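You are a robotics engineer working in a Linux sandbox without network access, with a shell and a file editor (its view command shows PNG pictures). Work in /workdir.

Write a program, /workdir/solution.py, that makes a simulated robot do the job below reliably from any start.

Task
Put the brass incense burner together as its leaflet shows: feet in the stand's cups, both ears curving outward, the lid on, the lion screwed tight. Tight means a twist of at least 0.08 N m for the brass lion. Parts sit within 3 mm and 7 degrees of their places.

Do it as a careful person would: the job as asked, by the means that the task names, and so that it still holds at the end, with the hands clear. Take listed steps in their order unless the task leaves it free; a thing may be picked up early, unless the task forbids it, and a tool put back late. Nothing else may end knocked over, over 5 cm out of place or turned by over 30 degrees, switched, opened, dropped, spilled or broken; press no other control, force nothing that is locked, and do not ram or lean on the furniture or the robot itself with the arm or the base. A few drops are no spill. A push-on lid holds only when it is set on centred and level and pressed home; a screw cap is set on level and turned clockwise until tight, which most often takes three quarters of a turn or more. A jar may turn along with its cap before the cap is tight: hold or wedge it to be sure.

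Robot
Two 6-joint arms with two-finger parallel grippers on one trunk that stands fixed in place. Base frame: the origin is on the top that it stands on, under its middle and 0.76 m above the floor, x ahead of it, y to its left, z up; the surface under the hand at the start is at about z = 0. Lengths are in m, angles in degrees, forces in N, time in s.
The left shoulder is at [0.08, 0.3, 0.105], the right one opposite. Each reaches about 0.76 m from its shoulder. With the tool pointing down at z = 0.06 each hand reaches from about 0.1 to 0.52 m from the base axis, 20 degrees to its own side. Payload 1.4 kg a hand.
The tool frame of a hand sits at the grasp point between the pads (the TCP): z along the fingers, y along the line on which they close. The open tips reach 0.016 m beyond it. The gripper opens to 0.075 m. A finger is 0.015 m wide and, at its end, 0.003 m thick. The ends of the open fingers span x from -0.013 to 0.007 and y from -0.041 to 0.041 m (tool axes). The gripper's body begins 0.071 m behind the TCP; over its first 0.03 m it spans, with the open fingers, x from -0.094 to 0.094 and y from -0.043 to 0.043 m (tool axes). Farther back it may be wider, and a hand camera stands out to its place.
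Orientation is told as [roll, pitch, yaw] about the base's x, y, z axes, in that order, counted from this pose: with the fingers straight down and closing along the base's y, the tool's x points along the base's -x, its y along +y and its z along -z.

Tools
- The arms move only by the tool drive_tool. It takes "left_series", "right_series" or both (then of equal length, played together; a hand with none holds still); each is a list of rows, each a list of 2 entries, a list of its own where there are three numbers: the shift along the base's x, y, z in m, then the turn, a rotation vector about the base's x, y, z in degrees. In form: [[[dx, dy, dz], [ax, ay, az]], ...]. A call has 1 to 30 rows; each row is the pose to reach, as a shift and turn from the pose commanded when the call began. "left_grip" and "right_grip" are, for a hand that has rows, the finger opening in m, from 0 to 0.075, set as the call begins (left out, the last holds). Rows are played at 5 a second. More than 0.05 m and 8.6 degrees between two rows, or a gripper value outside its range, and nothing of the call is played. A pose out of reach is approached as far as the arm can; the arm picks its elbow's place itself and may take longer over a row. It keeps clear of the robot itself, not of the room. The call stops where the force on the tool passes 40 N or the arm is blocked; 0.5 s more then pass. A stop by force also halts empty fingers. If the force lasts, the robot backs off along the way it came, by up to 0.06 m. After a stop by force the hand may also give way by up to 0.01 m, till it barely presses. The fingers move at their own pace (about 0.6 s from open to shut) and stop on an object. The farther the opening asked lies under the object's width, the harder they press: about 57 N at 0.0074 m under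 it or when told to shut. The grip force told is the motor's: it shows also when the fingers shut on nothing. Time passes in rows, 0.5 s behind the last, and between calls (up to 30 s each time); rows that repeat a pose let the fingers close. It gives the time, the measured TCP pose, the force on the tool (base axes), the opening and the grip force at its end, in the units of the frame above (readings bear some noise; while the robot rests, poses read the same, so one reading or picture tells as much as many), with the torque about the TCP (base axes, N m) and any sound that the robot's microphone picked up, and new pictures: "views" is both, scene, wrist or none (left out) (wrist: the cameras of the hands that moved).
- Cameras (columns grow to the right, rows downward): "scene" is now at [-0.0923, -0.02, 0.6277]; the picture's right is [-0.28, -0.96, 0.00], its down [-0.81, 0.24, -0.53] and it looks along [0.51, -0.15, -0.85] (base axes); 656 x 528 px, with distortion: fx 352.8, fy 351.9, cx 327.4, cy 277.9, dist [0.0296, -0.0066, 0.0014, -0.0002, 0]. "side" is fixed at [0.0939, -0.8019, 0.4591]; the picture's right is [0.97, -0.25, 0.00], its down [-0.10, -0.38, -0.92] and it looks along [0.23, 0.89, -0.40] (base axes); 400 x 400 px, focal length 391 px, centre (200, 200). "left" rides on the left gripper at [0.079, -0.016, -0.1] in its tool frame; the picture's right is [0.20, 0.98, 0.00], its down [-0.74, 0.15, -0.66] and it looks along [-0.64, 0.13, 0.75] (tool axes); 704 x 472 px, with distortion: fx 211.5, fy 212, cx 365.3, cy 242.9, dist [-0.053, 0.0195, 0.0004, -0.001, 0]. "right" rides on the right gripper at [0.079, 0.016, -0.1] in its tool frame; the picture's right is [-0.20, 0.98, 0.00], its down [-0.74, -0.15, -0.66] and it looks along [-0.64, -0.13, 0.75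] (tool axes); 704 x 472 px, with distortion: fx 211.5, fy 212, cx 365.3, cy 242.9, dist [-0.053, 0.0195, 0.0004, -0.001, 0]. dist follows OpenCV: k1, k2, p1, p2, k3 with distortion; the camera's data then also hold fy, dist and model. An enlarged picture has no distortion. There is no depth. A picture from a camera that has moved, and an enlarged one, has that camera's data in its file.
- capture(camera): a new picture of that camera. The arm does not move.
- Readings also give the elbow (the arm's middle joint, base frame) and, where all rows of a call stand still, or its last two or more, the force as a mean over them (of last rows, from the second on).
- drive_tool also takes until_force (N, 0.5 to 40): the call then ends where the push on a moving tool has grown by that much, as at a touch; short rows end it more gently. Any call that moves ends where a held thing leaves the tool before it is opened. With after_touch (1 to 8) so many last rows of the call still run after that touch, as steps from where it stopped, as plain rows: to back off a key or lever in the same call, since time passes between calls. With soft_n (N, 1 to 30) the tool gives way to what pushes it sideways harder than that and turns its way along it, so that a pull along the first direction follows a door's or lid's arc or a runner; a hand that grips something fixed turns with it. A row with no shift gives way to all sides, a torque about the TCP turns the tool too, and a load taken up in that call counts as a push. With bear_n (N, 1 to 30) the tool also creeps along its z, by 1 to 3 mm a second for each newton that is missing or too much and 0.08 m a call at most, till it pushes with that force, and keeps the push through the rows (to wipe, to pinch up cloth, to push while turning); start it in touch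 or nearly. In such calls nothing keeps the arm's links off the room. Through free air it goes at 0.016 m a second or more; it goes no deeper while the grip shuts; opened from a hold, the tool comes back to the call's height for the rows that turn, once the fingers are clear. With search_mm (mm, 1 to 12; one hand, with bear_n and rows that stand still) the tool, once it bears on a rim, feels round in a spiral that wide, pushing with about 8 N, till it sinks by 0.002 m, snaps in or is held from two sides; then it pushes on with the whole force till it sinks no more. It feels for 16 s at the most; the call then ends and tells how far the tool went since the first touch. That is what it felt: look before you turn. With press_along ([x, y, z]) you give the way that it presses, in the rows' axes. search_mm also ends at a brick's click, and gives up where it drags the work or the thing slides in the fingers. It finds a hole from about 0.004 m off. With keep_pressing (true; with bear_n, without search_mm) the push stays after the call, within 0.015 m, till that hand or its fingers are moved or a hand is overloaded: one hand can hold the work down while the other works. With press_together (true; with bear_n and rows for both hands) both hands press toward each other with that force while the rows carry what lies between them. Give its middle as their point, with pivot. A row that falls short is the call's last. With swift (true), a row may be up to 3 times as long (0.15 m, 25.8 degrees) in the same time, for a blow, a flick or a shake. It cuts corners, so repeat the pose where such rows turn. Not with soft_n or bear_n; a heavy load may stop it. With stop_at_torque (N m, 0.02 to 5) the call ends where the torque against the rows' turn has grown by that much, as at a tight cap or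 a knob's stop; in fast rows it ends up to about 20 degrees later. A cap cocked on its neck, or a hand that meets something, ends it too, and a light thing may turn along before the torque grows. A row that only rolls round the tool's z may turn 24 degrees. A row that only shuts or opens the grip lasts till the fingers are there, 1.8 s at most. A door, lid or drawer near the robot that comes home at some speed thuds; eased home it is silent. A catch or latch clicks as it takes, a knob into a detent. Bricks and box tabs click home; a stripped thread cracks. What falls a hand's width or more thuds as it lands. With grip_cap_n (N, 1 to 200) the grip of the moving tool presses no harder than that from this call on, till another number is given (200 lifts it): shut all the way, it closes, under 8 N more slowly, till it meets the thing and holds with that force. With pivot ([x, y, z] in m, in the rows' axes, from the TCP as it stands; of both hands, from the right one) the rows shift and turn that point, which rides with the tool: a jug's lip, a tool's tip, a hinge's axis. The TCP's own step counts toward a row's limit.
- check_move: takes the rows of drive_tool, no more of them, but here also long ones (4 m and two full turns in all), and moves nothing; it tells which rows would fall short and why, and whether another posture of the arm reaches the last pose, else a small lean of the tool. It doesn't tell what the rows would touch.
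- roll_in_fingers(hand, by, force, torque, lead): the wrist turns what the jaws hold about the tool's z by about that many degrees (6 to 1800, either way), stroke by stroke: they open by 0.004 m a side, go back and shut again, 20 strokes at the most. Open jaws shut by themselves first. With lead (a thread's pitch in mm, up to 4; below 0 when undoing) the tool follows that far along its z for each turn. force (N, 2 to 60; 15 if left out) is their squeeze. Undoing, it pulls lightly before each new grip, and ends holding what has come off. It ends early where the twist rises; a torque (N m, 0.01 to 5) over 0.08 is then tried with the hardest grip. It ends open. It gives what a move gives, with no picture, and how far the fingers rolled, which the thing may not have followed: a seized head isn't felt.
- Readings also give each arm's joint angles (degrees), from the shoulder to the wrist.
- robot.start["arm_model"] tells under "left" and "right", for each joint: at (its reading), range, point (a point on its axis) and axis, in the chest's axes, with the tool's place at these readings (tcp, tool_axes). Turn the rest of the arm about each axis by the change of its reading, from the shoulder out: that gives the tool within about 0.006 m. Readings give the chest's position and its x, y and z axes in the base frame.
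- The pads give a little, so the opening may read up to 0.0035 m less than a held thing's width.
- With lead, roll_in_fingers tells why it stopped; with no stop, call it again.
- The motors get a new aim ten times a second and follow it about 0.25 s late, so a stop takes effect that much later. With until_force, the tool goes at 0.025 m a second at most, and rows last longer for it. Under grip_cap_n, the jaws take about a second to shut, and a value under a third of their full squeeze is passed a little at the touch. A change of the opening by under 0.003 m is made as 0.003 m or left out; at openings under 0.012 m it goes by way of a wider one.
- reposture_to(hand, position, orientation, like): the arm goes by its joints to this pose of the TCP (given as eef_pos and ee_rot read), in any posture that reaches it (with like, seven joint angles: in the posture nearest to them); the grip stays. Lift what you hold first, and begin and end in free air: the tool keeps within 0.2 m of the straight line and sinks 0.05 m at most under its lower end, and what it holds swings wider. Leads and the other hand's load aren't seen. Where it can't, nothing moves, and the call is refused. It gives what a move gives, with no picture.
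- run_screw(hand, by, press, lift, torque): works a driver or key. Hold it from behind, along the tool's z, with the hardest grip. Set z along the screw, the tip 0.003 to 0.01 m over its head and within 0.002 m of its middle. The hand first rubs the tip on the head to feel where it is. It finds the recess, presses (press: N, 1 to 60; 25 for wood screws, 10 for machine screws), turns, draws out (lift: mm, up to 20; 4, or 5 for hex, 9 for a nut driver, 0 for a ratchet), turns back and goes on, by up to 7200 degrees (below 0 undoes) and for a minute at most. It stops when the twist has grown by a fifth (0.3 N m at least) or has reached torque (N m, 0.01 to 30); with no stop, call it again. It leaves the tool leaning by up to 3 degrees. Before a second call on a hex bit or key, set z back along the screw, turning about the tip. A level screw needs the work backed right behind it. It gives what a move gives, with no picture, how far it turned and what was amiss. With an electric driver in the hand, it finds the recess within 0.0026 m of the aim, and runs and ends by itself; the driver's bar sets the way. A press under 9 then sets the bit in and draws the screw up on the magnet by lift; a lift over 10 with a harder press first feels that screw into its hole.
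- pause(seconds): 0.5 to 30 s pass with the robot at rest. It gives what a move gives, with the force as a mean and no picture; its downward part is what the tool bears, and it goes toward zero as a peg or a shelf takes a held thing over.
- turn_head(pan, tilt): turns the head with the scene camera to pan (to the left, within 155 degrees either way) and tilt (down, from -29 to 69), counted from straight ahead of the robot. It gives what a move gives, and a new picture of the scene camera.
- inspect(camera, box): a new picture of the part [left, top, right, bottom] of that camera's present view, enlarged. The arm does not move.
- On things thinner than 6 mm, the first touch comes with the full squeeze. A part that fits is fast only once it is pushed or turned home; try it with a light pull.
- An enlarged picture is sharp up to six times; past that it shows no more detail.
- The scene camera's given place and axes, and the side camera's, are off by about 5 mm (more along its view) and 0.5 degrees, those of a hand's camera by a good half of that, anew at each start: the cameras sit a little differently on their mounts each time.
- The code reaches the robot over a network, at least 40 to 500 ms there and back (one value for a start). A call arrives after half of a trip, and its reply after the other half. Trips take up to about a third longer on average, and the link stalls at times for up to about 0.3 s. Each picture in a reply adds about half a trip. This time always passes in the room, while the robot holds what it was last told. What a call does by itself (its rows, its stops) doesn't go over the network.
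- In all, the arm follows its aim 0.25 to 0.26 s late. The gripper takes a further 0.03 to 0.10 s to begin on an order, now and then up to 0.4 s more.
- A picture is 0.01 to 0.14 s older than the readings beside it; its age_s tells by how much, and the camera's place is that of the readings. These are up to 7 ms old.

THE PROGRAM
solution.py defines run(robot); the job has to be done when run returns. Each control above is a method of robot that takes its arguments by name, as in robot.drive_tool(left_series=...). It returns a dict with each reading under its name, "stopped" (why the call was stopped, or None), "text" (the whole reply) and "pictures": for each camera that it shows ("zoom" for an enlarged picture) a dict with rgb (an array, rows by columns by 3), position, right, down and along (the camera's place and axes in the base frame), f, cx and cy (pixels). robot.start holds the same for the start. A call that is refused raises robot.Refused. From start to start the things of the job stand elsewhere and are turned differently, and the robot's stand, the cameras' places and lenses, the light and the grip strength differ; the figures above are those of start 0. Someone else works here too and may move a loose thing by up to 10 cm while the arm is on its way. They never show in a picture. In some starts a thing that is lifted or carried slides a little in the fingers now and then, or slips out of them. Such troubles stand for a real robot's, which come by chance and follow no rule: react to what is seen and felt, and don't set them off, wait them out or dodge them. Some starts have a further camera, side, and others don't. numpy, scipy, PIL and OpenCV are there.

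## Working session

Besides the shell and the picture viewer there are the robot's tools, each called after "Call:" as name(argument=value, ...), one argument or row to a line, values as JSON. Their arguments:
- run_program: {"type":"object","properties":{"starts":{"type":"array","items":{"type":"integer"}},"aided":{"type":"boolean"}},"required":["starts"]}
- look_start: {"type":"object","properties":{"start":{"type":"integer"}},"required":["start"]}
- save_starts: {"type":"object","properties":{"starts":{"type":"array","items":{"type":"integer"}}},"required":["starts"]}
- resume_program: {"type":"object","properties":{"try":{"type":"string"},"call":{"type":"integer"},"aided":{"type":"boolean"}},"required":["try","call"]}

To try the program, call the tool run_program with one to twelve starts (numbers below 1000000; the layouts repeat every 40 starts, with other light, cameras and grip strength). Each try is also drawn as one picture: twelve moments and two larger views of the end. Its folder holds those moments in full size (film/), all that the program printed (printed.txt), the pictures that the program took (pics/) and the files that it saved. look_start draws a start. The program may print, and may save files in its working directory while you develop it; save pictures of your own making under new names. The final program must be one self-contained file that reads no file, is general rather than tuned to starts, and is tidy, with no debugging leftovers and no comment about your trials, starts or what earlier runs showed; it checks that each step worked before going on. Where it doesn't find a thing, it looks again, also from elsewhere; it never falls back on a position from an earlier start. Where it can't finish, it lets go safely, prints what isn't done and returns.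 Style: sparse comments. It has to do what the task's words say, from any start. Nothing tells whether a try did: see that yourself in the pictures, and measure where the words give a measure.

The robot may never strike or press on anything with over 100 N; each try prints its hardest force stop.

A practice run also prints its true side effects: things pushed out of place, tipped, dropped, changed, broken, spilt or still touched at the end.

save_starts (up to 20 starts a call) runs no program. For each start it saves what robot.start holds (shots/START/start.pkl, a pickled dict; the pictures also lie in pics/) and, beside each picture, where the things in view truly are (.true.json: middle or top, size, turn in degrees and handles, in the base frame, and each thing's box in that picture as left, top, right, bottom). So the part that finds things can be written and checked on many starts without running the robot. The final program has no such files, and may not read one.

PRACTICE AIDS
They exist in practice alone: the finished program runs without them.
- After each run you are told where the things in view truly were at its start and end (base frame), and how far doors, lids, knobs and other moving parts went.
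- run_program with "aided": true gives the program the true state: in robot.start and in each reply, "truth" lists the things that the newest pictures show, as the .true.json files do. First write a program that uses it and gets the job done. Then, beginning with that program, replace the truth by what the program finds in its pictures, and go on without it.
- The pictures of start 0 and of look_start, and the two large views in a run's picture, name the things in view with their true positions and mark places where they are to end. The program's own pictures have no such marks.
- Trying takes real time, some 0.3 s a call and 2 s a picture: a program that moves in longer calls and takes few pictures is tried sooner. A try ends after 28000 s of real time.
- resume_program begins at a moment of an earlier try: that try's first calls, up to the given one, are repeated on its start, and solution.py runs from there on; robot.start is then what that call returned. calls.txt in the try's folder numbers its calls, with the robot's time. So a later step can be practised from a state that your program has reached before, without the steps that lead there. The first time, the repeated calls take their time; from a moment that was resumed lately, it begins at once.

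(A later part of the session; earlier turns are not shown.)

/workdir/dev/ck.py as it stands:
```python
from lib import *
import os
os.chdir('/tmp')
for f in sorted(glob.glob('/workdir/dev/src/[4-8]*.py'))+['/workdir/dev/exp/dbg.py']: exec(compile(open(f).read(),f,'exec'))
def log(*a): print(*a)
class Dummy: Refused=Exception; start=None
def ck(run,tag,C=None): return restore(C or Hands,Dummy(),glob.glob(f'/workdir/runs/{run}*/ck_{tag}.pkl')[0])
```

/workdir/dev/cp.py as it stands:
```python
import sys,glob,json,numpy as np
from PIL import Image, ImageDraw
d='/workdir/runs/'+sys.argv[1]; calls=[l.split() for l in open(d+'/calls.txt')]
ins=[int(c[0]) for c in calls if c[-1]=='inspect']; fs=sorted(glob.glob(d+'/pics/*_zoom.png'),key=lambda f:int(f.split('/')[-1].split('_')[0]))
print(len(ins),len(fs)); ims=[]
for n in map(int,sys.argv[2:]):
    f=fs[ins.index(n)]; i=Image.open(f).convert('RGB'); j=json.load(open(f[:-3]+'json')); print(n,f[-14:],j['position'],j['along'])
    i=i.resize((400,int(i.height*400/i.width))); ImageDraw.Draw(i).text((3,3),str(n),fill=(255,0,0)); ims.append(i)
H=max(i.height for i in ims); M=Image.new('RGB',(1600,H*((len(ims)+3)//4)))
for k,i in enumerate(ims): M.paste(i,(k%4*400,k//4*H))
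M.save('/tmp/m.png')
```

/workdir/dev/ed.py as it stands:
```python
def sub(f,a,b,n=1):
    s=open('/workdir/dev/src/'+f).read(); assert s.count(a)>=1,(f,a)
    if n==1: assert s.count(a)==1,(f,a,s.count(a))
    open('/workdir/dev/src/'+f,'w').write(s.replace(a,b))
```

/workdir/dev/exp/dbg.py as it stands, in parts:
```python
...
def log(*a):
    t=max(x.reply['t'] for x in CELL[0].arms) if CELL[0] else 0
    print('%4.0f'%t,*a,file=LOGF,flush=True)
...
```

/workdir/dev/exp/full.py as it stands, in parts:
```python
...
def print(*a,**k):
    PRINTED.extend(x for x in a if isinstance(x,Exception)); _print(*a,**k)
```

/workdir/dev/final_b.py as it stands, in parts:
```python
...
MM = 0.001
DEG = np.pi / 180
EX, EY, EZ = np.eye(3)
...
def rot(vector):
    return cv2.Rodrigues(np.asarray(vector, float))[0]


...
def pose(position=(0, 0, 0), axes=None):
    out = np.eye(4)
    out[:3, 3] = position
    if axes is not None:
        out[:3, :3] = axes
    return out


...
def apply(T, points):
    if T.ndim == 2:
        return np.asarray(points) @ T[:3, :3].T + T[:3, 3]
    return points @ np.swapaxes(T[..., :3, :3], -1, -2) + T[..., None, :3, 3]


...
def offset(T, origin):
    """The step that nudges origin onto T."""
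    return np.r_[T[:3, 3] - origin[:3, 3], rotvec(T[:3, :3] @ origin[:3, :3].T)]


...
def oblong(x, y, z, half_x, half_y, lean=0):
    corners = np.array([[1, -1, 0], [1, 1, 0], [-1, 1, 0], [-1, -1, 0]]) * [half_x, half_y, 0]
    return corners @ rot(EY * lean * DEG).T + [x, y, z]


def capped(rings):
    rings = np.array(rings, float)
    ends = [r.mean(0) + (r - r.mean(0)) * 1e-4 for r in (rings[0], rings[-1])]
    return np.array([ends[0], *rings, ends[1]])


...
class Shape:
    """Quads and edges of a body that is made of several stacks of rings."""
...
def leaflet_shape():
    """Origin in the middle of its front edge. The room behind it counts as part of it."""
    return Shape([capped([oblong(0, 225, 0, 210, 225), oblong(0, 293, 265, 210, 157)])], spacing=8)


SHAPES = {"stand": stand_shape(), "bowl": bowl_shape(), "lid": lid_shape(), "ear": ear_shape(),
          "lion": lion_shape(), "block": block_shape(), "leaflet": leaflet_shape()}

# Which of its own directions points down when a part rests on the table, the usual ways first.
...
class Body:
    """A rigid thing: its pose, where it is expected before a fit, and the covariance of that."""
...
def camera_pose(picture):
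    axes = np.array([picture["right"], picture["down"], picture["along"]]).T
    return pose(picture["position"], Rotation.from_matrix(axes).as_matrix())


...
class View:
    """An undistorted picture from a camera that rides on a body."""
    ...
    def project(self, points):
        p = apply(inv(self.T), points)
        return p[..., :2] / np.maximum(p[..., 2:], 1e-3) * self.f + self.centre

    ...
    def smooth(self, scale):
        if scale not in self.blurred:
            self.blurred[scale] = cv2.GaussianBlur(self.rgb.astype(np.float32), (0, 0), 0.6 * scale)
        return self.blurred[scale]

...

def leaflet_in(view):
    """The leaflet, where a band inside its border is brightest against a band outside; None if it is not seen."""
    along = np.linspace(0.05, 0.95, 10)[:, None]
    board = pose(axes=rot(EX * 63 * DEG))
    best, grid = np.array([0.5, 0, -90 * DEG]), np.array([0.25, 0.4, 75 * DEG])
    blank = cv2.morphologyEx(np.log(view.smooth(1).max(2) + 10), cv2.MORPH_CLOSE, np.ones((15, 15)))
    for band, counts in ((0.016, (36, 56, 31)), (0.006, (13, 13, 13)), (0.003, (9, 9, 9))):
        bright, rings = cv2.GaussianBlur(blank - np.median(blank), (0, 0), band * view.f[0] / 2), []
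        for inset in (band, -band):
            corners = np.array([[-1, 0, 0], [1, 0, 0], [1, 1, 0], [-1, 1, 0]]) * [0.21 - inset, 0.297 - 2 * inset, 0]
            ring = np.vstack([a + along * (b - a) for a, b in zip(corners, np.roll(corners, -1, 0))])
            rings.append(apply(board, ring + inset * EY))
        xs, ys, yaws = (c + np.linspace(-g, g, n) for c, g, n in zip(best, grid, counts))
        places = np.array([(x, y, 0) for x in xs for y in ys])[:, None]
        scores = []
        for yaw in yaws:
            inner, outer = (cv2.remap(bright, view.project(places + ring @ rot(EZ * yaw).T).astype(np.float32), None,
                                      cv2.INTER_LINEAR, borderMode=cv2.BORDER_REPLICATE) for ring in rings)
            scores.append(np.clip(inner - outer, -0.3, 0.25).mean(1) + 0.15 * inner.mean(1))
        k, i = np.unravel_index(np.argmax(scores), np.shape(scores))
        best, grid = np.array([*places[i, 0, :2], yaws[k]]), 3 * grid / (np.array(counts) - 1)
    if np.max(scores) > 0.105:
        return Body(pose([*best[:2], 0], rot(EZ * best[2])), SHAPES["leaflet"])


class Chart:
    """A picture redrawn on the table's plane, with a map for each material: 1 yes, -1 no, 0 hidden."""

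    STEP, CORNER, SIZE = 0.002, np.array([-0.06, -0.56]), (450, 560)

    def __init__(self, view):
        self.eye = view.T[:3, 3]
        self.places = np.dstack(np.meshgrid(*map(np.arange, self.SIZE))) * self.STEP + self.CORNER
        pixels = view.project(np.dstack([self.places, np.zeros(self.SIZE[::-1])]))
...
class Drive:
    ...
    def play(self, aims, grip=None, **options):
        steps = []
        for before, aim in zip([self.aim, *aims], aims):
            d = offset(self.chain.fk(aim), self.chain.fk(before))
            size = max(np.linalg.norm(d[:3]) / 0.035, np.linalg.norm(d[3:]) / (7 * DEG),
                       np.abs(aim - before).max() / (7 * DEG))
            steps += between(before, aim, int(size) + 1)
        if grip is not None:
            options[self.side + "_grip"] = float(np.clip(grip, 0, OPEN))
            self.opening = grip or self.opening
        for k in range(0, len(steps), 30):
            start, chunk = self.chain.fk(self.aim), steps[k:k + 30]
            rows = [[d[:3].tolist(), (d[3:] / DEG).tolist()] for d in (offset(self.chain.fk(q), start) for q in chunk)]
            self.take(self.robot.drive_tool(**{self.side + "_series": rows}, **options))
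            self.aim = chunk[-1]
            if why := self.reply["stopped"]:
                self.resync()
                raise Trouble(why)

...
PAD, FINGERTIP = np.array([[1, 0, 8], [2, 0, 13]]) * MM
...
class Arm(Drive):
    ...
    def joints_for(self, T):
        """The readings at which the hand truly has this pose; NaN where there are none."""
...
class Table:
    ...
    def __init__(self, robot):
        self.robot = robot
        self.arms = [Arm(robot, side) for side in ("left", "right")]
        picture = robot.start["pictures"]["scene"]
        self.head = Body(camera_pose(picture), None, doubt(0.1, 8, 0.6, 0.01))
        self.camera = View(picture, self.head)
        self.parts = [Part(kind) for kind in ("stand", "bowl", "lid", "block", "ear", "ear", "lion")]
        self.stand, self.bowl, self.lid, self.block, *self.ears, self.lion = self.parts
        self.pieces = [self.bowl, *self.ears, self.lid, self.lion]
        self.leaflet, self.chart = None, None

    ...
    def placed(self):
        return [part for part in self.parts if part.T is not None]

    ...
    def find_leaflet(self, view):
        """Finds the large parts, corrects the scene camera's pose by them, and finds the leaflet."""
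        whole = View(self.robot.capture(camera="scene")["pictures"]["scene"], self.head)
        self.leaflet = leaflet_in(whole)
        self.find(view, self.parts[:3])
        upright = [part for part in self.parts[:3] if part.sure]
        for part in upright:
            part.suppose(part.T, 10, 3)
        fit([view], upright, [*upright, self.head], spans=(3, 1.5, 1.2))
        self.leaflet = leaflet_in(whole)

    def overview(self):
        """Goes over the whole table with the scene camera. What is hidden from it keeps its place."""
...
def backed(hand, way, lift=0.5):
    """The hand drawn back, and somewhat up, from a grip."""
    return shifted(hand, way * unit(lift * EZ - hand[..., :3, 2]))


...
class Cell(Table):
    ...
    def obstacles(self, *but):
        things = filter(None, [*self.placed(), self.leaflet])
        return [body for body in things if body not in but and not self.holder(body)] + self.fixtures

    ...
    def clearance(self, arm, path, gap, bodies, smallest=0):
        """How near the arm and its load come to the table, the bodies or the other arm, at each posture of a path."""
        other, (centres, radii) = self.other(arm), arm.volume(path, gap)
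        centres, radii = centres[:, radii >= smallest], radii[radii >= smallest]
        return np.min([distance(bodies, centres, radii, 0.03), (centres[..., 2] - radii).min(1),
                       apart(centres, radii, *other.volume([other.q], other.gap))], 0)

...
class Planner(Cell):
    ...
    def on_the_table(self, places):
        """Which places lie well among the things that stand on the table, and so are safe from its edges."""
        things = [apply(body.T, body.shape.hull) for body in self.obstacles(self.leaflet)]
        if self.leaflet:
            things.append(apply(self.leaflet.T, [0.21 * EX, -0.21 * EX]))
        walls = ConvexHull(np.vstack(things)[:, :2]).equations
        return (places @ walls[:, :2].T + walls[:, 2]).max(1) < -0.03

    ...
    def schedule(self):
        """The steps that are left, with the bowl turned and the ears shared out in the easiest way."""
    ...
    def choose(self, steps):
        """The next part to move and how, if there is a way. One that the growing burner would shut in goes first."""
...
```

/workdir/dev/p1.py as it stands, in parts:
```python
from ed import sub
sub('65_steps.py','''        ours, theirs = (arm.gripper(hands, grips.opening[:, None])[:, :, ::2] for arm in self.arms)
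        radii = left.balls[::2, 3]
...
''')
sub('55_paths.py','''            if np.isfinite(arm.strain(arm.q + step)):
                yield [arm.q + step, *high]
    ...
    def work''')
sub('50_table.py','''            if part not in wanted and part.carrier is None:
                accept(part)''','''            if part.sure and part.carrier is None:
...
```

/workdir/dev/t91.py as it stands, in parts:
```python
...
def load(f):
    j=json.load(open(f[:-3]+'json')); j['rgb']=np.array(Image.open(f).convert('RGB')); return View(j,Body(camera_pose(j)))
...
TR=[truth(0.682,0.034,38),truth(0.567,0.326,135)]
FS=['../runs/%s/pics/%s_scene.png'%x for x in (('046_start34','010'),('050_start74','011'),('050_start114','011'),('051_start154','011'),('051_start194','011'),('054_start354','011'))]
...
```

```bash
cd /workdir/dev; cat > t93.py <<'E'
from t91 import *
import glob
# The edges of a card stand that show from behind: top, foot, sides and struts.
EASEL_EDGES = MM * np.array([[(-210, 148, 263), (210, 148, 263)], [(-210, 190, 0), (210, 190, 0)],
                             *([(x, 0, 0), (x, 148, 263)] for x in (-210, 210)),
                             *([(x, 180, 0), (x, 116, 206)] for x in (-126, 126))])

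def best_place(rate, best, grid, rounds):
    """Narrows a grid of x, y and turn down to the pose on the table that rates best. Returns rating and pose."""
    best, grid = np.array(best), np.array(grid)
    for band, counts in rounds:
        xs, ys, yaws = (c + np.linspace(-g, g, n) for c, g, n in zip(best, grid, counts))
        places = np.array([(x, y, 0) for x in xs for y in ys])[:, None]
        scores = rate(band, places, [rot(EZ * yaw) for yaw in yaws])
        k, i = np.unravel_index(np.argmax(scores), np.shape(scores))
        best, grid = np.array([*places[i, 0, :2], yaws[k]]), 3 * grid / (np.array(counts) - 1)
    return np.max(scores), pose([*best[:2], 0], rot(EZ * best[2]))

def easels_in(view):
    grey = np.log(view.smooth(1).mean(2) + 10)
    slope = cv2.Sobel(grey, -1, 1, 0) + 1j * cv2.Sobel(grey, -1, 0, 1)
    grain = -slope ** 2 / (np.abs(slope) ** 2 + 0.02)
    grain, found = np.dstack([grain.real, grain.imag]).astype(np.float32), []

    def rate(band, places, turns):
        field, scores = cv2.GaussianBlur(grain, (0, 0), band * view.f[0]), []
        for turn in turns:
            ends = view.project(places[:, None] + EASEL_EDGES @ turn.T) @ [1, 1j]
            run = np.diff(ends)
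            pixels = (ends[..., :1] + run * np.linspace(0.05, 0.95, 8)).reshape(len(places), -1)
            seen = cv2.remap(field, np.dstack([pixels.real, pixels.imag]).astype(np.float32), None, cv2.INTER_LINEAR)
            scores.append(((seen @ [1, 1j]).reshape(*run.shape[:2], -1) * run.conj() / run).real.mean((1, 2)))
        return scores

    for _ in range(3):
        score, T = best_place(rate, [0.6, 0, 90 * DEG], [0.3, 0.5, 90 * DEG], ((0.008, (51, 84, 61)), (0.004, (13, 13, 13)), (0.002, (9, 9, 9))))
        found.append((score, T))
        cv2.polylines(grain, view.project(apply(T, EASEL_EDGES)).astype(np.int32), False, 0, 9)
    return found
if __name__=='__main__':
    more=[sorted(glob.glob(f'../runs/053_start{s}/pics/*_scene.png'))[-1] for s in (200,201,202,208)]
    shots=[glob.glob(f'../shots/{s}/pics/*_scene.png')[0] for s in (234,274,314)]
    for f in FS+shots+more:
        v=load(f); t=time.time(); R=easels_in(v)
        print(f[3:20],'%.1fs'%(time.time()-t),*['| %.2f %s'%(s,min((offset(T,t)[[0,1,5]]/[MM,MM,DEG] for t in TR),key=np.linalg.norm).round()) for s,T in R])
E
time OMP_NUM_THREADS=1 python3 t93.py
```

```text
runs/046_start34/ 3.9s | 0.74 [ 1.  2. -0.] | 0.63 [-10.  -4.   1.] | 0.40 [ 146. -414.   42.]
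runs/050_start74/ 3.8s | 0.78 [-5.  3.  0.] | 0.58 [-15.  -7.   0.] | 0.45 [  86. -396.   39.]
runs/050_start114 3.9s | 0.75 [ 8.  1. -1.] | 0.58 [ 1. -3. -1.] | 0.49 [  93. -351.   31.]
runs/051_start154 3.8s | 0.77 [-1.  8. -0.] | 0.70 [-1.  4. -1.] | 0.45 [ 153. -385.   49.]
runs/051_start194 3.7s | 0.75 [-2. -8. -0.] | 0.59 [ -7. -19.   0.] | 0.44 [ 160. -407.   47.]
runs/054_start354 3.7s | 0.74 [-12.  10.  -0.] | 0.73 [-6. 18. -0.] | 0.44 [ 150. -385.   49.]
shots/234/pics/00 4.1s | 0.78 [ 4. 12. -0.] | 0.41 [-324. -268.  119.] | 0.47 [0. 6. 1.]
shots/274/pics/00 3.9s | 0.75 [18. -5.  1.] | 0.33 [ 94. -63.  18.] | 0.39 [-275. -348.  114.]
shots/314/pics/00 3.7s | 0.77 [ 4.  4. -0.] | 0.42 [-282. -337.  113.] | 0.45 [-2. -3.  1.]
runs/053_start200 3.7s | 0.38 [-324. -472.   90.] | 0.33 [  11. -209.  119.] | 0.34 [ 65. -48.  28.]
runs/053_start201 3.7s | 0.39 [-82. -86.  -5.] | 0.38 [ 152. -351.   20.] | 0.37 [ 145. -123.  -25.]
runs/053_start202 4.1s | 0.41 [-363. -449.   97.] | 0.34 [ 94. -25.  38.] | 0.33 [  22. -194.   56.]
runs/053_start208 4.1s | 0.43 [ 148. -449.   32.] | 0.32 [  63. -233.  -32.] | 0.31 [-159. -204.   -0.]
real	0m51.340s
user	0m51.560s
sys	0m2.692s
```

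```bash
cd /workdir/dev; cat > /tmp/e.py <<'E'
from ed import sub
s=open('src/37_search.py').read()
a=s.index('def leaflet_in'); b=s.index('class Chart')
new='''# The edges that a leaflet's easel shows from behind: top, foot, sides and struts.
EASEL_EDGES = MM * np.array([[(-210, 148, 263), (210, 148, 263)], [(-210, 190, 0), (210, 190, 0)],
                             *([(x, 0, 0), (x, 148, 263)] for x in (-210, 210)),
                             *([(x, 180, 0), (x, 116, 206)] for x in (-126, 126))])


def best_place(rate, best, grid, band, counts):
    """Narrows a grid of x, y and turn down to the pose on the table that rates best. Returns rating and pose."""
    for band, counts in zip(band, (counts, (13, 13, 13), (9, 9, 9))):
        xs, ys, yaws = (c + np.linspace(-g, g, n) for c, g, n in zip(best, grid, counts))
        places = np.array([(x, y, 0) for x in xs for y in ys])[:, None]
        scores = np.array(list(rate(band, places, [rot(EZ * yaw) for yaw in yaws])))
        k, i = np.unravel_index(scores.argmax(), scores.shape)
        best, grid = [*places[i, 0, :2], yaws[k]], 3 * np.array(grid) / (np.array(counts) - 1)
    return scores.max(), pose([*best[:2], 0], rot(EZ * best[2]))


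def leaflet_in(view):
    """The leaflet, where a band inside its border is brightest against a band outside; None if it is not seen."""
    along, board = np.linspace(0.05, 0.95, 10)[:, None], pose(axes=rot(EX * 63 * DEG))
    blank = cv2.morphologyEx(np.log(view.smooth(1).max(2) + 10), cv2.MORPH_CLOSE, np.ones((15, 15)))

    def rate(band, places, turns):
        bright, rings = cv2.GaussianBlur(blank - np.median(blank), (0, 0), band * view.f[0] / 2), []
        for inset in (band, -band):
            corners = np.array([[-1, 0, 0], [1, 0, 0], [1, 1, 0], [-1, 1, 0]]) * [0.21 - inset, 0.297 - 2 * inset, 0]
            ring = np.vstack([a + along * (b - a) for a, b in zip(corners, np.roll(corners, -1, 0))])
            rings.append(apply(board, ring + inset * EY))
        for turn in turns:
            inner, outer = (cv2.remap(bright, view.project(places + ring @ turn.T).astype(np.float32), None,
                                      cv2.INTER_LINEAR, borderMode=cv2.BORDER_REPLICATE) for ring in rings)
            yield np.clip(inner - outer, -0.3, 0.25).mean(1) + 0.15 * inner.mean(1)

    score, T = best_place(rate, [0.5, 0, -90 * DEG], [0.25, 0.4, 75 * DEG], (0.016, 0.006, 0.003), (36, 56, 31))
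    return Body(T, SHAPES["leaflet"]) if score > 0.105 else None


def easels_in(view):
    """The leaflets that turn their backs to the camera, told by their straight edges."""
    grey = np.log(view.smooth(1).mean(2) + 10)
    slope = cv2.Sobel(grey, -1, 1, 0) + 1j * cv2.Sobel(grey, -1, 0, 1)
    grain = -slope ** 2 / (np.abs(slope) ** 2 + 0.02)  # the way that edges run, as a doubled angle
    grain, found = np.dstack([grain.real, grain.imag]).astype(np.float32), []

    def rate(band, places, turns):
        field = cv2.GaussianBlur(grain, (0, 0), band * view.f[0])
        for turn in turns:
            ends = view.project(places[:, None] + EASEL_EDGES @ turn.T) @ [1, 1j]
            way = np.diff(ends)
            pixels = (ends[..., :1] + way * np.linspace(0.05, 0.95, 8)).reshape(len(places), -1)
            seen = cv2.remap(field, np.dstack([pixels.real, pixels.imag]).astype(np.float32), None, cv2.INTER_LINEAR)
            yield ((seen @ [1, 1j]).reshape(*way.shape[:2], -1) * way.conj() / way).real.mean((1, 2))

    for _ in range(2):
        score, T = best_place(rate, [0.6, 0, 90 * DEG], [0.3, 0.5, 90 * DEG], (0.008, 0.004, 0.002), (51, 84, 61))
        if score > 0.53:
            found.append(Body(T, SHAPES["easel"]))
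        cv2.polylines(grain, view.project(apply(T, EASEL_EDGES)).astype(np.int32), False, 0, 9)
    return found


'''
new=new.replace("def best_place(rate, best, grid, band, counts):","def best_place(rate, best, grid, bands, first_counts):").replace("zip(band, (counts, (13","zip(bands, (first_counts, (13")
open('src/37_search.py','w').write(s[:a]+new+s[b:])
sub('25_parts.py','''

SHAPES = {''','''

def easel_shape():
    """A leaflet with its foot and struts alone."""
    return Shape([capped([oblong(0, 95, 0, 214, 99), oblong(0, 148, 267, 214, 6)])], spacing=8)


SHAPES = {''')
sub('25_parts.py','"leaflet": leaflet_shape()}','"leaflet": leaflet_shape(), "easel": easel_shape()}')
sub('50_table.py','self.leaflet, self.chart = None, None','self.leaflet, self.easels, self.chart = None, [], None')
sub('50_table.py','''spans=(3, 1.5, 1.2))
        self.leaflet = leaflet_in(whole)
''','''spans=(3, 1.5, 1.2))
        self.leaflet = leaflet_in(whole)
        self.easels = [] if self.leaflet else easels_in(whole)
''')
sub('55_paths.py','[*self.placed(), self.leaflet])','[*self.placed(), self.leaflet, *self.easels])')
sub('65_steps.py','self.obstacles(self.leaflet)]','self.obstacles(self.leaflet, *self.easels)]')
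E
PYTHONPATH=. python3 /tmp/e.py; head -8 src/37_search.py; cat lib.py | head -20; grep -n "def save" -A28 exp/dbg.py
cat > t94.py <<'E'
import glob,json
old={}; exec(open('final_b.py').read(),old)
for f in sorted(glob.glob('src/[0-3]*.py')): exec(open(f).read())
from PIL import Image
for d in sorted(glob.glob('../runs/05[34]_*')):
    f=sorted(glob.glob(d+'/pics/*_scene.png'))[-1]; j=json.load(open(f[:-3]+'json')); j['rgb']=np.array(Image.open(f).convert('RGB')); v=View(j,Body(camera_pose(j)))
    a,b=old['leaflet_in'](v),leaflet_in(v)
    print(d[-3:], (a,b,[e.T[:2,3].round(3) for e in easels_in(v)]) if not (a and b) else np.abs(a.T-b.T).max(),end='; ')
E
OMP_NUM_THREADS=1 python3 t94.py
```

```text
# ---------------------------------------------------------------- searching the table

# The edges that a leaflet's easel shows from behind: top, foot, sides and struts.
EASEL_EDGES = MM * np.array([[(-210, 148, 263), (210, 148, 263)], [(-210, 190, 0), (210, 190, 0)],
                             *([(x, 0, 0), (x, 148, 263)] for x in (-210, 210)),
                             *([(x, 180, 0), (x, 116, 206)] for x in (-126, 126))])
import sys,glob,json,pickle,time
sys.path.insert(0,'/workdir/dev')
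from util import *
for f in sorted(glob.glob('/workdir/dev/src/[0-3]*.py')): exec(compile(open(f).read(),f,'exec'))
np.set_printoptions(precision=2,suppress=True,linewidth=180)
U=np.r_[[MM]*3,[DEG]*3]
def load(run,n):
    f=glob.glob(f'/workdir/runs/{run}*/pics/{n:03d}_*.png')[0]
    p=json.load(open(f[:-4]+'.json')); p['rgb']=np.array(Image.open(f).convert('RGB')); return p
def draw(view,bodies,blockers=(),k=1,col=(0,255,255),count=500,crop=None,flip=False):
    im=cv2.resize(view.rgb,None,fx=k,fy=k,interpolation=cv2.INTER_CUBIC) if k!=1 else view.rgb.copy()
    allp=[]
    for b in bodies:
        P,a,o,_=view.contour(b,list(bodies)+list(blockers),count)
        uv=(view.project(P)+0.5)*k-0.5; allp.append(uv)
        for (u,v),oo in zip(uv,o): im[int(round(v)),int(round(u))]=col if oo else (255,0,255); im[int(round(v)),min(int(round(u))+1,im.shape[1]-1)]=col if oo else (255,0,255)
    if crop is not None and sum(map(len,allp)):
        uv=np.vstack(allp); lo=np.maximum(uv.min(0)-crop,0).astype(int); hi=(uv.max(0)+crop).astype(int)
        im=im[lo[1]:hi[1],lo[0]:hi[0]]
    return im[::-1,::-1] if flip else im
53:def save(c,tag):
54-    idx=lambda p: None if p is None else c.parts.index(p)
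55-    d=dict(start={k:({n:{**p,'rgb':np.zeros_like(p['rgb'])[:,:,:]} for n,p in v.items()} if k=='pictures' and 0 else v) for k,v in c.robot.start.items()},n=c.robot.n,head=c.head.T,leaflet=c.leaflet and c.leaflet.T,chart=c.chart.__dict__,
56-      parts=[(p.T,idx(p.carrier),p.seat,p.sure) for p in c.parts],more=[(p.home,p.support,p.detours) for p in c.parts],stray=[(p.astray,p.last_place) for p in c.parts],grips=[a.grip and tuple(a.grip) for a in c.arms],shunned=[c.shunned[p] for p in c.pieces],tight=c.tight,
57-      arms=[({k:getattr(a,k) for k in ARMKEYS},a.camera.mount,idx(a.held),{k:v for k,v in a.reply.items() if k!='pictures'}) for a in c.arms])
58-    d['chart']={k:(v.astype(np.float32) if k=='places' else v) for k,v in d['chart'].items() if k!='maps'}
59-    pickle.dump(d,open('ck_%s.pkl'%tag,'wb')); log('checkpoint',tag,'call',c.robot.n)
60-def restore(C,robot,path):
61-    d=pickle.load(open(path,'rb')); rs=Drive.resync; Drive.resync=lambda s:None
62-    c=C(Counted(robot,d['n'],d['start'])); Drive.resync=rs; CELL[0]=c
63-    c.head.T=d['head']; c.leaflet=None if d['leaflet'] is None else Body(d['leaflet'],SHAPES['leaflet']); c.chart=Chart.__new__(Chart); c.chart.__dict__.update(d['chart'])
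64-    for p,(T,i,seat,sure) in zip(c.parts,d['parts']):
65-        p.T,p.carrier,p.sure=T,None if i is None else c.parts[i],sure
66-        p.seat=seat if seat is None else next((s for s in SEATS[p.kind] if np.abs(s-seat).sum()<1e-9),seat)
67-    if 'more' in d:
68-        for p,m in zip(c.parts,d['more']): p.home,p.support,p.detours=m
69-        for a,g in zip(c.arms,d['grips']): a.grip=g and Grip(*g)
70-        for p,v in zip(c.pieces,d['shunned']):
71-            if v.shape==c.shunned[p].shape: c.shunned[p]=v
72-        for p,m in zip(c.parts,d.get('stray',[])): p.astray,p.last_place=m
73-        c.tight=d['tight']
74-    for a,(st,m,h,reply) in zip(c.arms,d['arms']):
75-        a.__dict__.update(st); a.camera.mount=m; a.held=None if h is None else c.parts[h]; a.reply=reply
76-    return c
77-JLOG=open('joints.pkl','wb'); _play=Drive.play
78-def play(self,aims,*a,**k):
79-    q0=self.q
80-    try: _play(self,aims,*a,**k)
81-    finally:
200 0.0; 201 0.0; 202 0.0; 203 0.0; 204 0.0; 205 0.0; 206 0.0; 207 0.0; 208 0.0; 209 0.0; 210 0.0; 211 0.0; 214 0.0; 219 0.0; 228 0.0; 230 0.0; 231 0.0; 232 0.0; 233 0.0; 235 0.0; 236 0.0; 238 0.0; 239 0.0; 354 (None, None, [array([0.624, 0.404]), array([ 0.736, -0.024])]); 
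```

```bash
cd /workdir/dev; cmp ../solution.py final_b.py && echo "solution = final_b"; python3 - <<'E'
s=open('exp/dbg.py').read()
if 'easels' not in s:
    s=s.replace("leaflet=c.leaflet and c.leaflet.T,","leaflet=c.leaflet and c.leaflet.T,easels=[e.T for e in c.easels],")
    s=s.replace("c.chart=Chart.__new__(Chart);","c.easels=[Body(T,SHAPES['easel']) for T in d.get('easels',[])]; c.chart=Chart.__new__(Chart);")
    open('exp/dbg.py','w').write(s)
E
grep -h -E "MOVE|checkpoint" ../runs/051_start154/log.txt | cut -c1-100
cat > t95.py <<'E'
from ck import *
def tl(H): return '%.0f'%(np.sign(-H[2,0]+1e-9)*np.arccos(np.clip(-H[2,2],-1,1))/DEG)
def describe(m,P):
    if not m: return 'NONE'
    s='%.1f %s w%.0f z%.0f t%s>%s'%(m.cost,m.arm.side[0],m.grip.width/MM,apply(m.grip.hand,PAD)[2]/MM,tl(P@m.grip.hand),tl(m.target@m.grip.hand))
    return s+(' PASS' if m.taken else '' if m.seat is not None else ' DOWN %s'%(m.target[:2,3]*100).round())
def truth(cx,cy,yaw): return Body(pose([cx,cy,0],rot(EZ*yaw*DEG))@pose(-0.0965*EY),SHAPES['easel'])
for run in ('050_start74','050_start114','051_start154','051_start194'):
    f=sorted(glob.glob(f'/workdir/runs/{run}/pics/*_scene.png'))[-1]; j=json.load(open(f[:-3]+'json')); j['rgb']=np.array(Image.open(f).convert('RGB')); E=None
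    for tag in ('01','02','03','04'):
        out=[]
        for use in (0,1):
            c=ck(run,tag,Job)
            if E is None: E=easels_in(View(j,c.head))
            c.easels=E if use else []
            t=time.time(); p,m=c.choose(c.schedule())
            gap=m and c.clearance(m.arm,[m.arm.joints_for(backed(p.T@m.grip.hand,w)) for w in (0,0.06)],0.05,E).min()/MM
            out.append('%s %s gap %s %.0fs'%(p.kind,describe(m,p.T),m and round(gap),time.time()-t))
        print(run,tag,' || '.join(out),flush=True)
E
OMP_NUM_THREADS=1 OPENBLAS_NUM_THREADS=1 timeout 560 python3 t95.py
```

```text
solution = final_b
  59 checkpoint 01 call 25
  59 MOVE bowl 0.6 r w58 z98 t28>28 3s
 160 checkpoint 02 call 69
 160 MOVE ear 2.6 r w30 z58 t74>8 DOWN [ 18. -24.] 5s
 245 checkpoint 03 call 117
 245 MOVE ear 16.2 r w11 z10 t-44>41 DOWN [ 29. -13.] 3s
 340 checkpoint 04 call 168
 340 MOVE ear 5.7 r w11 z25 t-6>90 PASS@[39 12 28] 2s
 424 checkpoint 05 call 207
 424 MOVE ear 0.0 l w30 z58 t-52>60 0s
 499 checkpoint 06 call 251
 499 MOVE ear 8.2 r w30 z58 t8>92 PASS@[39 12 19] 2s
 536 checkpoint 07 call 276
 536 MOVE ear 8.8 r w30 z58 t0>90 PASS@[39 12 19] 2s
 578 checkpoint 08 call 301
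 578 MOVE ear 9.7 r w30 z58 t8>92 PASS@[39 12 19] 1s
 665 checkpoint 09 call 340
 665 MOVE ear 4.8 l w11 z8 t42>100 PASS@[ 39 -12  28] 0s
 716 checkpoint 10 call 363
 716 MOVE ear 0.2 r w30 z57 t56>36 0s
 766 checkpoint 11 call 393
 766 MOVE lid 0.1 l w22 z38 t28>28 2s
 866 checkpoint 12 call 452
 866 MOVE lion 4.0 l w23 z4 t-20>76 1s
 951 checkpoint 13 call 501
050_start74 01 bowl 0.6 r w58 z98 t28>28 gap 30 32s || bowl 0.6 r w58 z98 t28>28 gap 30 26s
050_start74 02 ear 6.4 r w30 z57 t50>-16 DOWN [18. 23.] gap 30 24s || ear 6.4 r w30 z57 t50>-16 DOWN [18. 23.] gap 30 25s
050_start74 03 ear 0.1 l w30 z58 t-8>60 gap 5 27s || ear 0.1 l w30 z58 t-8>60 gap 5 27s
050_start74 04 ear 0.1 r w30 z57 t26>28 gap 0 24s || ear 0.2 r w30 z57 t34>36 gap 18 22s
050_start114 01 bowl 0.6 r w58 z98 t28>28 gap 30 30s || bowl 0.6 r w58 z98 t28>28 gap 30 31s
050_start114 02 ear 6.3 r w30 z57 t50>-16 DOWN [18. 23.] gap 30 25s || ear 6.3 r w30 z57 t50>-16 DOWN [18. 23.] gap 30 29s
050_start114 03 ear 0.1 l w30 z58 t-8>60 gap 6 31s || ear 0.1 l w30 z58 t-8>60 gap 6 25s
050_start114 04 ear 0.1 r w30 z57 t26>28 gap 2 22s || ear 0.2 r w30 z57 t34>36 gap 20 27s
051_start154 01 bowl 0.6 r w58 z98 t28>28 gap 30 34s || bowl 0.6 r w58 z98 t28>28 gap 30 31s
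```

```bash
cd /workdir/dev; sed -i "s/for run in ('050_start74','050_start114','051_start154','051_start194'):/PASS=None\nfor run in ('051_start154','051_start194'):/; s/            c.easels=E if use else \[\]/            c.easels=E if use else []\n            if PASS is None: PASS=c.passing\n            c.passing=PASS/; s/for tag in ('01','02','03','04'):/for tag in ('02','03','04','05'):/" t95.py; OMP_NUM_THREADS=1 OPENBLAS_NUM_THREADS=1 timeout 500 python3 t95.py; sed -n '/def look/,/def glance/p' src/50_table.py
```

```text
051_start154 02 ear 6.3 r w30 z57 t50>-16 DOWN [18. 23.] gap 30 4s || ear 6.3 r w30 z57 t50>-16 DOWN [18. 23.] gap 30 4s
051_start154 03 ear 6.3 r w30 z58 t8>8 DOWN [ 27. -15.] gap 5 4s || ear 6.3 r w30 z58 t8>8 DOWN [ 27. -15.] gap 5 4s
051_start154 04 ear 1.4 r w30 z57 t-16>52 gap 5 3s || ear 1.4 r w30 z57 t-16>52 gap 5 3s
051_start154 05 ear 0.0 l w30 z58 t-52>60 gap 30 0s || ear 0.0 l w30 z58 t-52>60 gap 30 0s
051_start194 02 ear 6.1 r w30 z58 t74>8 DOWN [10. 11.] gap 14 5s || ear 6.1 r w30 z58 t74>8 DOWN [10. 11.] gap 14 4s
051_start194 03 ear 6.1 r w30 z58 t8>8 DOWN [10. 11.] gap 5 4s || ear 6.1 r w30 z58 t8>8 DOWN [10. 11.] gap 5 4s
051_start194 04 ear 6.0 r w11 z23 t-64>64 PASS gap -6 1s || ear 6.0 r w11 z23 t-64>77 PASS gap -6 0s
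051_start194 05 ear 0.0 l w30 z58 t-58>60 gap 11 0s || ear 0.0 l w30 z58 t-58>60 gap 11 0s
    def look(self, arm, subjects, focus=None, grip=None):
        """Measures hand, load and subjects against each other.

        focus names the parts to zoom in on; grip is the doubt about a load that has just been gripped."""
        for each in self.arms:
            each.expect()
        hold, views = arm.hold, self.measure(arm, subjects, focus, grip)
        if not views and arm.held and self.find_load(arm):
            views = self.measure(arm, subjects, focus, doubt(1.5, 1.5, 3, 3))
        arm.misses = 0 if views else arm.misses + 1
        if not views:
            arm.hold, part = hold, subjects[0] if subjects else arm.held
            part.astray = self.loose(part)
            part.sure = not part.astray
            raise Trouble(f"the {part.kind} is not where it was expected")
        if arm.held and grip is None and np.linalg.norm(offset(arm.hold, hold)[3:]) > 10 * DEG:
            raise Trouble(f"the {arm.held.kind} has swung in the fingers")
        return views
```

View /workdir/runs/054_start228/film.png

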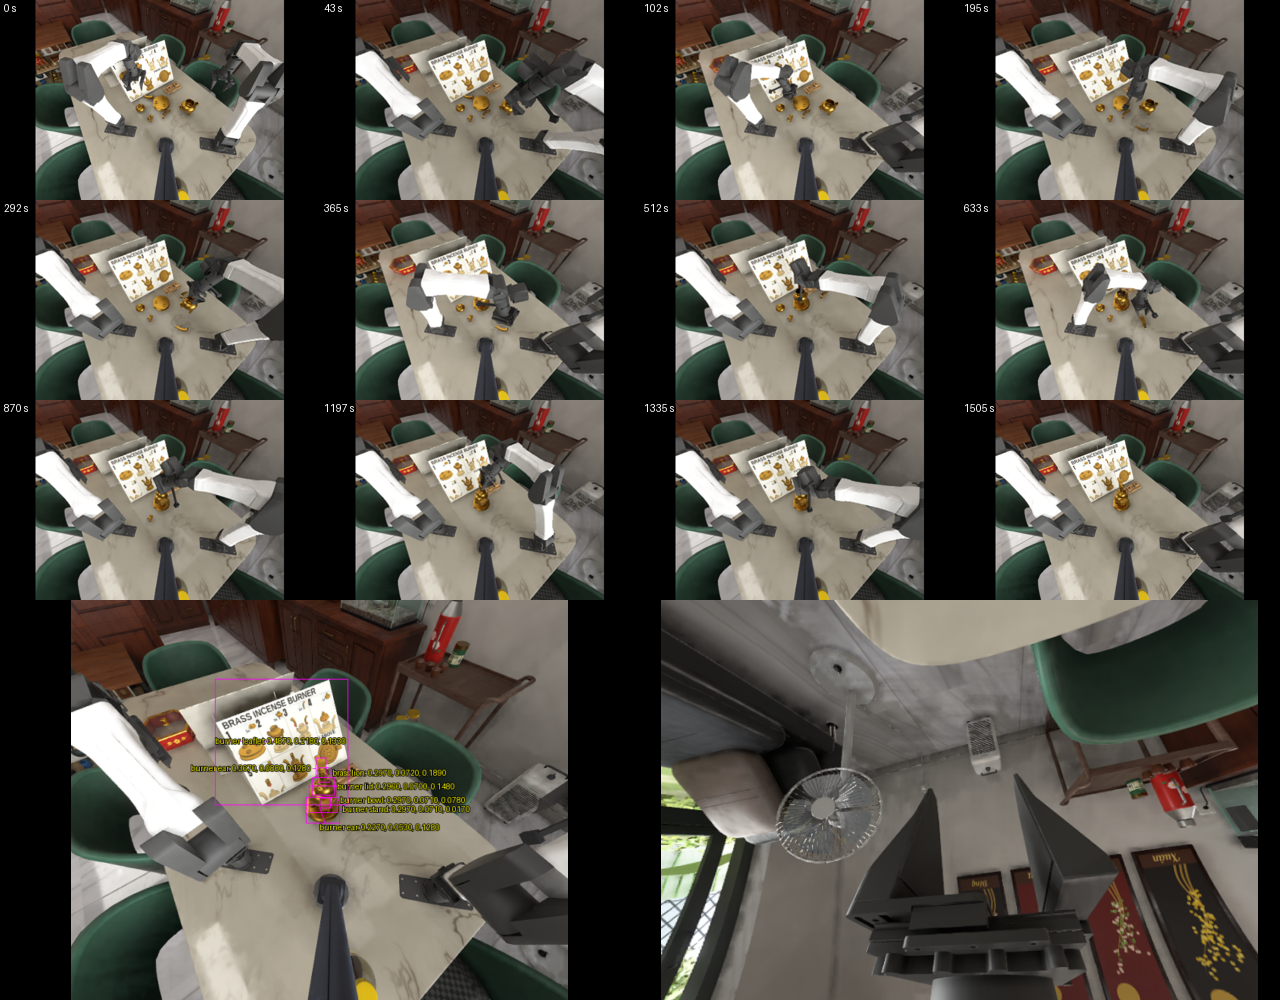

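```bash
cd /workdir/dev; awk '$2>225 && $2<375' ../runs/054_start228/calls.txt | sed 's/drive_tool/d/; s/inspect/I/; s/ s / /' | tr '\n' ';'; echo; sed -n '/def measure/,/def look/p' src/50_table.py
```

```text
88 231.0 d;89 231.1 I;90 231.2 I;91 234.5 d;92 234.6 I;93 234.8 I;94 236.7 d;95 239.2 d;96 240.2 d;97 241.4 d;98 245.3 d;99 250.8 d;100 250.9 I;101 251.1 I;102 251.3 I;103 251.4 I;104 277.7 d;105 279.9 d;106 280.0 I;107 280.1 I;108 280.4 I;109 280.6 I;110 284.2 d;111 284.3 I;112 284.5 I;113 287.3 d;114 288.9 d;115 292.4 d;116 292.5 I;117 292.7 I;118 300.6 I;119 300.7 I;120 308.2 d;121 312.4 d;122 312.5 I;123 312.6 I;124 315.4 d;125 317.0 d;126 318.6 d;127 320.3 d;128 321.9 d;129 322.0 I;130 322.1 I;131 324.1 d;132 325.7 d;133 327.3 d;134 328.9 d;135 329.1 I;136 329.2 I;137 331.6 d;138 333.6 d;139 335.4 d;140 337.3 d;141 339.1 d;142 339.2 I;143 339.4 I;144 340.8 d;145 342.0 d;146 345.8 d;147 345.9 I;148 346.1 I;149 353.1 d;150 353.3 I;151 353.4 I;152 353.6 I;153 353.7 I;154 365.0 d;155 366.1 d;156 366.1 I;157 366.3 I;158 368.7 d;159 368.8 I;160 369.0 I;161 369.2 I;162 369.4 I;163 372.5 d;164 372.6 I;165 372.8 I;
    def measure(self, arm, subjects, focus, grip):
        """Fits hand, load and subjects in the hand's camera and the scene camera. Returns the views if that works."""
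        bodies = [*subjects, arm.held] if arm.held else [*subjects]
        points = np.vstack([apply(p.T, p.shape.hull) for p in focus or bodies])
        points = np.vstack([points + margin for margin in 0.008 * AROUND])
        wrist, scene = self.zoom(arm.side, arm.camera, points), self.zoom("scene", self.camera, points)
        views = [view for view in (wrist, scene) if view]
        blockers, before = [*self.placed(), *self.screens()], [(p, p.T) for p in bodies]
        for attempt in range(2):
            links = self.links(subjects)
            for part, T in before:
                part.suppose(T, 2 + 3 * attempt, 2 + 4 * attempt)
                if not self.loose(part) and not part.carrier:
                    part.expect(T, doubt(100, 100, 50, 50) if part is arm.held else doubt(4, 4, 2, 2))
            if arm.held:
                slack = doubt(0.7, 0.7, 1, 1) if grip is None else grip
                links.append((arm.held, arm.hand, arm.hold, slack + attempt * doubt(3, 3, 8, 8)))
            if wrist and not arm.held and (attempt or not arm.calibrated):
                aim(wrist, subjects, blockers, 3 if arm.calibrated else 8)
            spans = (10, 6, 3, 1.5, 1) if attempt or not arm.calibrated else (5, 2.5, 1.2, 0.8)
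            support = fit(views, bodies, [arm.hand, *bodies], blockers, spans, links)
            seen = [max((support.get((view, part), 0) for view in views), default=0)
                    for part in (bodies[0], arm.held or bodies[0])]
            crossings = [(scene, arm.held), *((wrist, part) for part in subjects)]
            ties = [support[key] for key in crossings if key in support]
            tied = max(ties, default=0) > WELL_SEEN if arm.calibrated else sum(ties) > 0.52 * len(ties)
            if min(seen) > WELL_SEEN and (tied or not subjects):
                arm.learn()
                if arm.held:
                    arm.hold = inv(arm.hand.T) @ arm.held.T
                return views
            arm.hand.T = arm.hand.expected
        for part, T in before:
            part.T = T

    def find_load(self, arm):
        """Searches the hand's camera for a load that has swung or slid in the fingers."""
        part, hand, results = arm.held, arm.hand.T, []
        view = self.zoom(arm.side, arm.camera, apply(hand, PAD) + 1.6 * part.shape.radius * AROUND)
        blockers, sag = [*self.placed(), *self.screens()], hand[:3, 1] * hand[2, 1] - EZ
        for angle, slid in itertools.product(range(-90, 91, 15), (0, 0.008)):
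            part.expect(shifted(pivoted(hand, angle * DEG) @ arm.hold, slid * sag), doubt(4, 4, 8, 8))
            results.append((fit([view], [part], [part], blockers, (8, 4, 2, 1)).get((view, part), 0), part.T))
        support, T = max(results, key=first)
        if support > WELL_SEEN:
            arm.hold = inv(hand) @ T
        arm.expect()
        return support > WELL_SEEN

    def look(self, arm, subjects, focus=None, grip=None):
```

```bash
cd /workdir/dev; python3 cp.py 054_start228 110 2>/dev/null; python3 cp.py 054_start228 111 116 118 122 129 135 142 147 156 159 164 165
```

```text
346 346
346 346
111 s/131_zoom.png [0.2938, -0.2495, 0.1663] [-0.1461, 0.9569, -0.2511]
116 s/137_zoom.png [0.2914, -0.2394, 0.1826] [-0.1456, 0.9559, -0.2548]
118 s/139_zoom.png [0.2916, -0.2393, 0.1829] [-0.1455, 0.9561, -0.2544]
122 s/144_zoom.png [0.1623, 0.0779, 0.2126] [0.9807, 0.0089, -0.1953]
129 s/151_zoom.png [0.1647, 0.0796, 0.1828] [0.9835, 0.0006, -0.1809]
135 s/158_zoom.png [0.1645, 0.0794, 0.1859] [0.9841, -0.0004, -0.1778]
142 s/165_zoom.png [0.1644, 0.0796, 0.1715] [0.985, -0.0019, -0.1721]
147 s/171_zoom.png [0.1297, 0.0727, 0.2239] [0.987, 0.0023, -0.1603]
156 s/181_zoom.png [0.1818, 0.0622, 0.2066] [-0.2792, -0.8304, -0.4821]
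159 s/184_zoom.png [0.1822, 0.0668, 0.1432] [-0.2757, -0.83, -0.4848]
164 s/189_zoom.png [0.1816, 0.0573, 0.1084] [-0.2786, -0.8342, -0.4759]
165 s/190_zoom.png [-0.0908, 0.0112, 0.6272] [0.5144, 0.0832, -0.8535]
```

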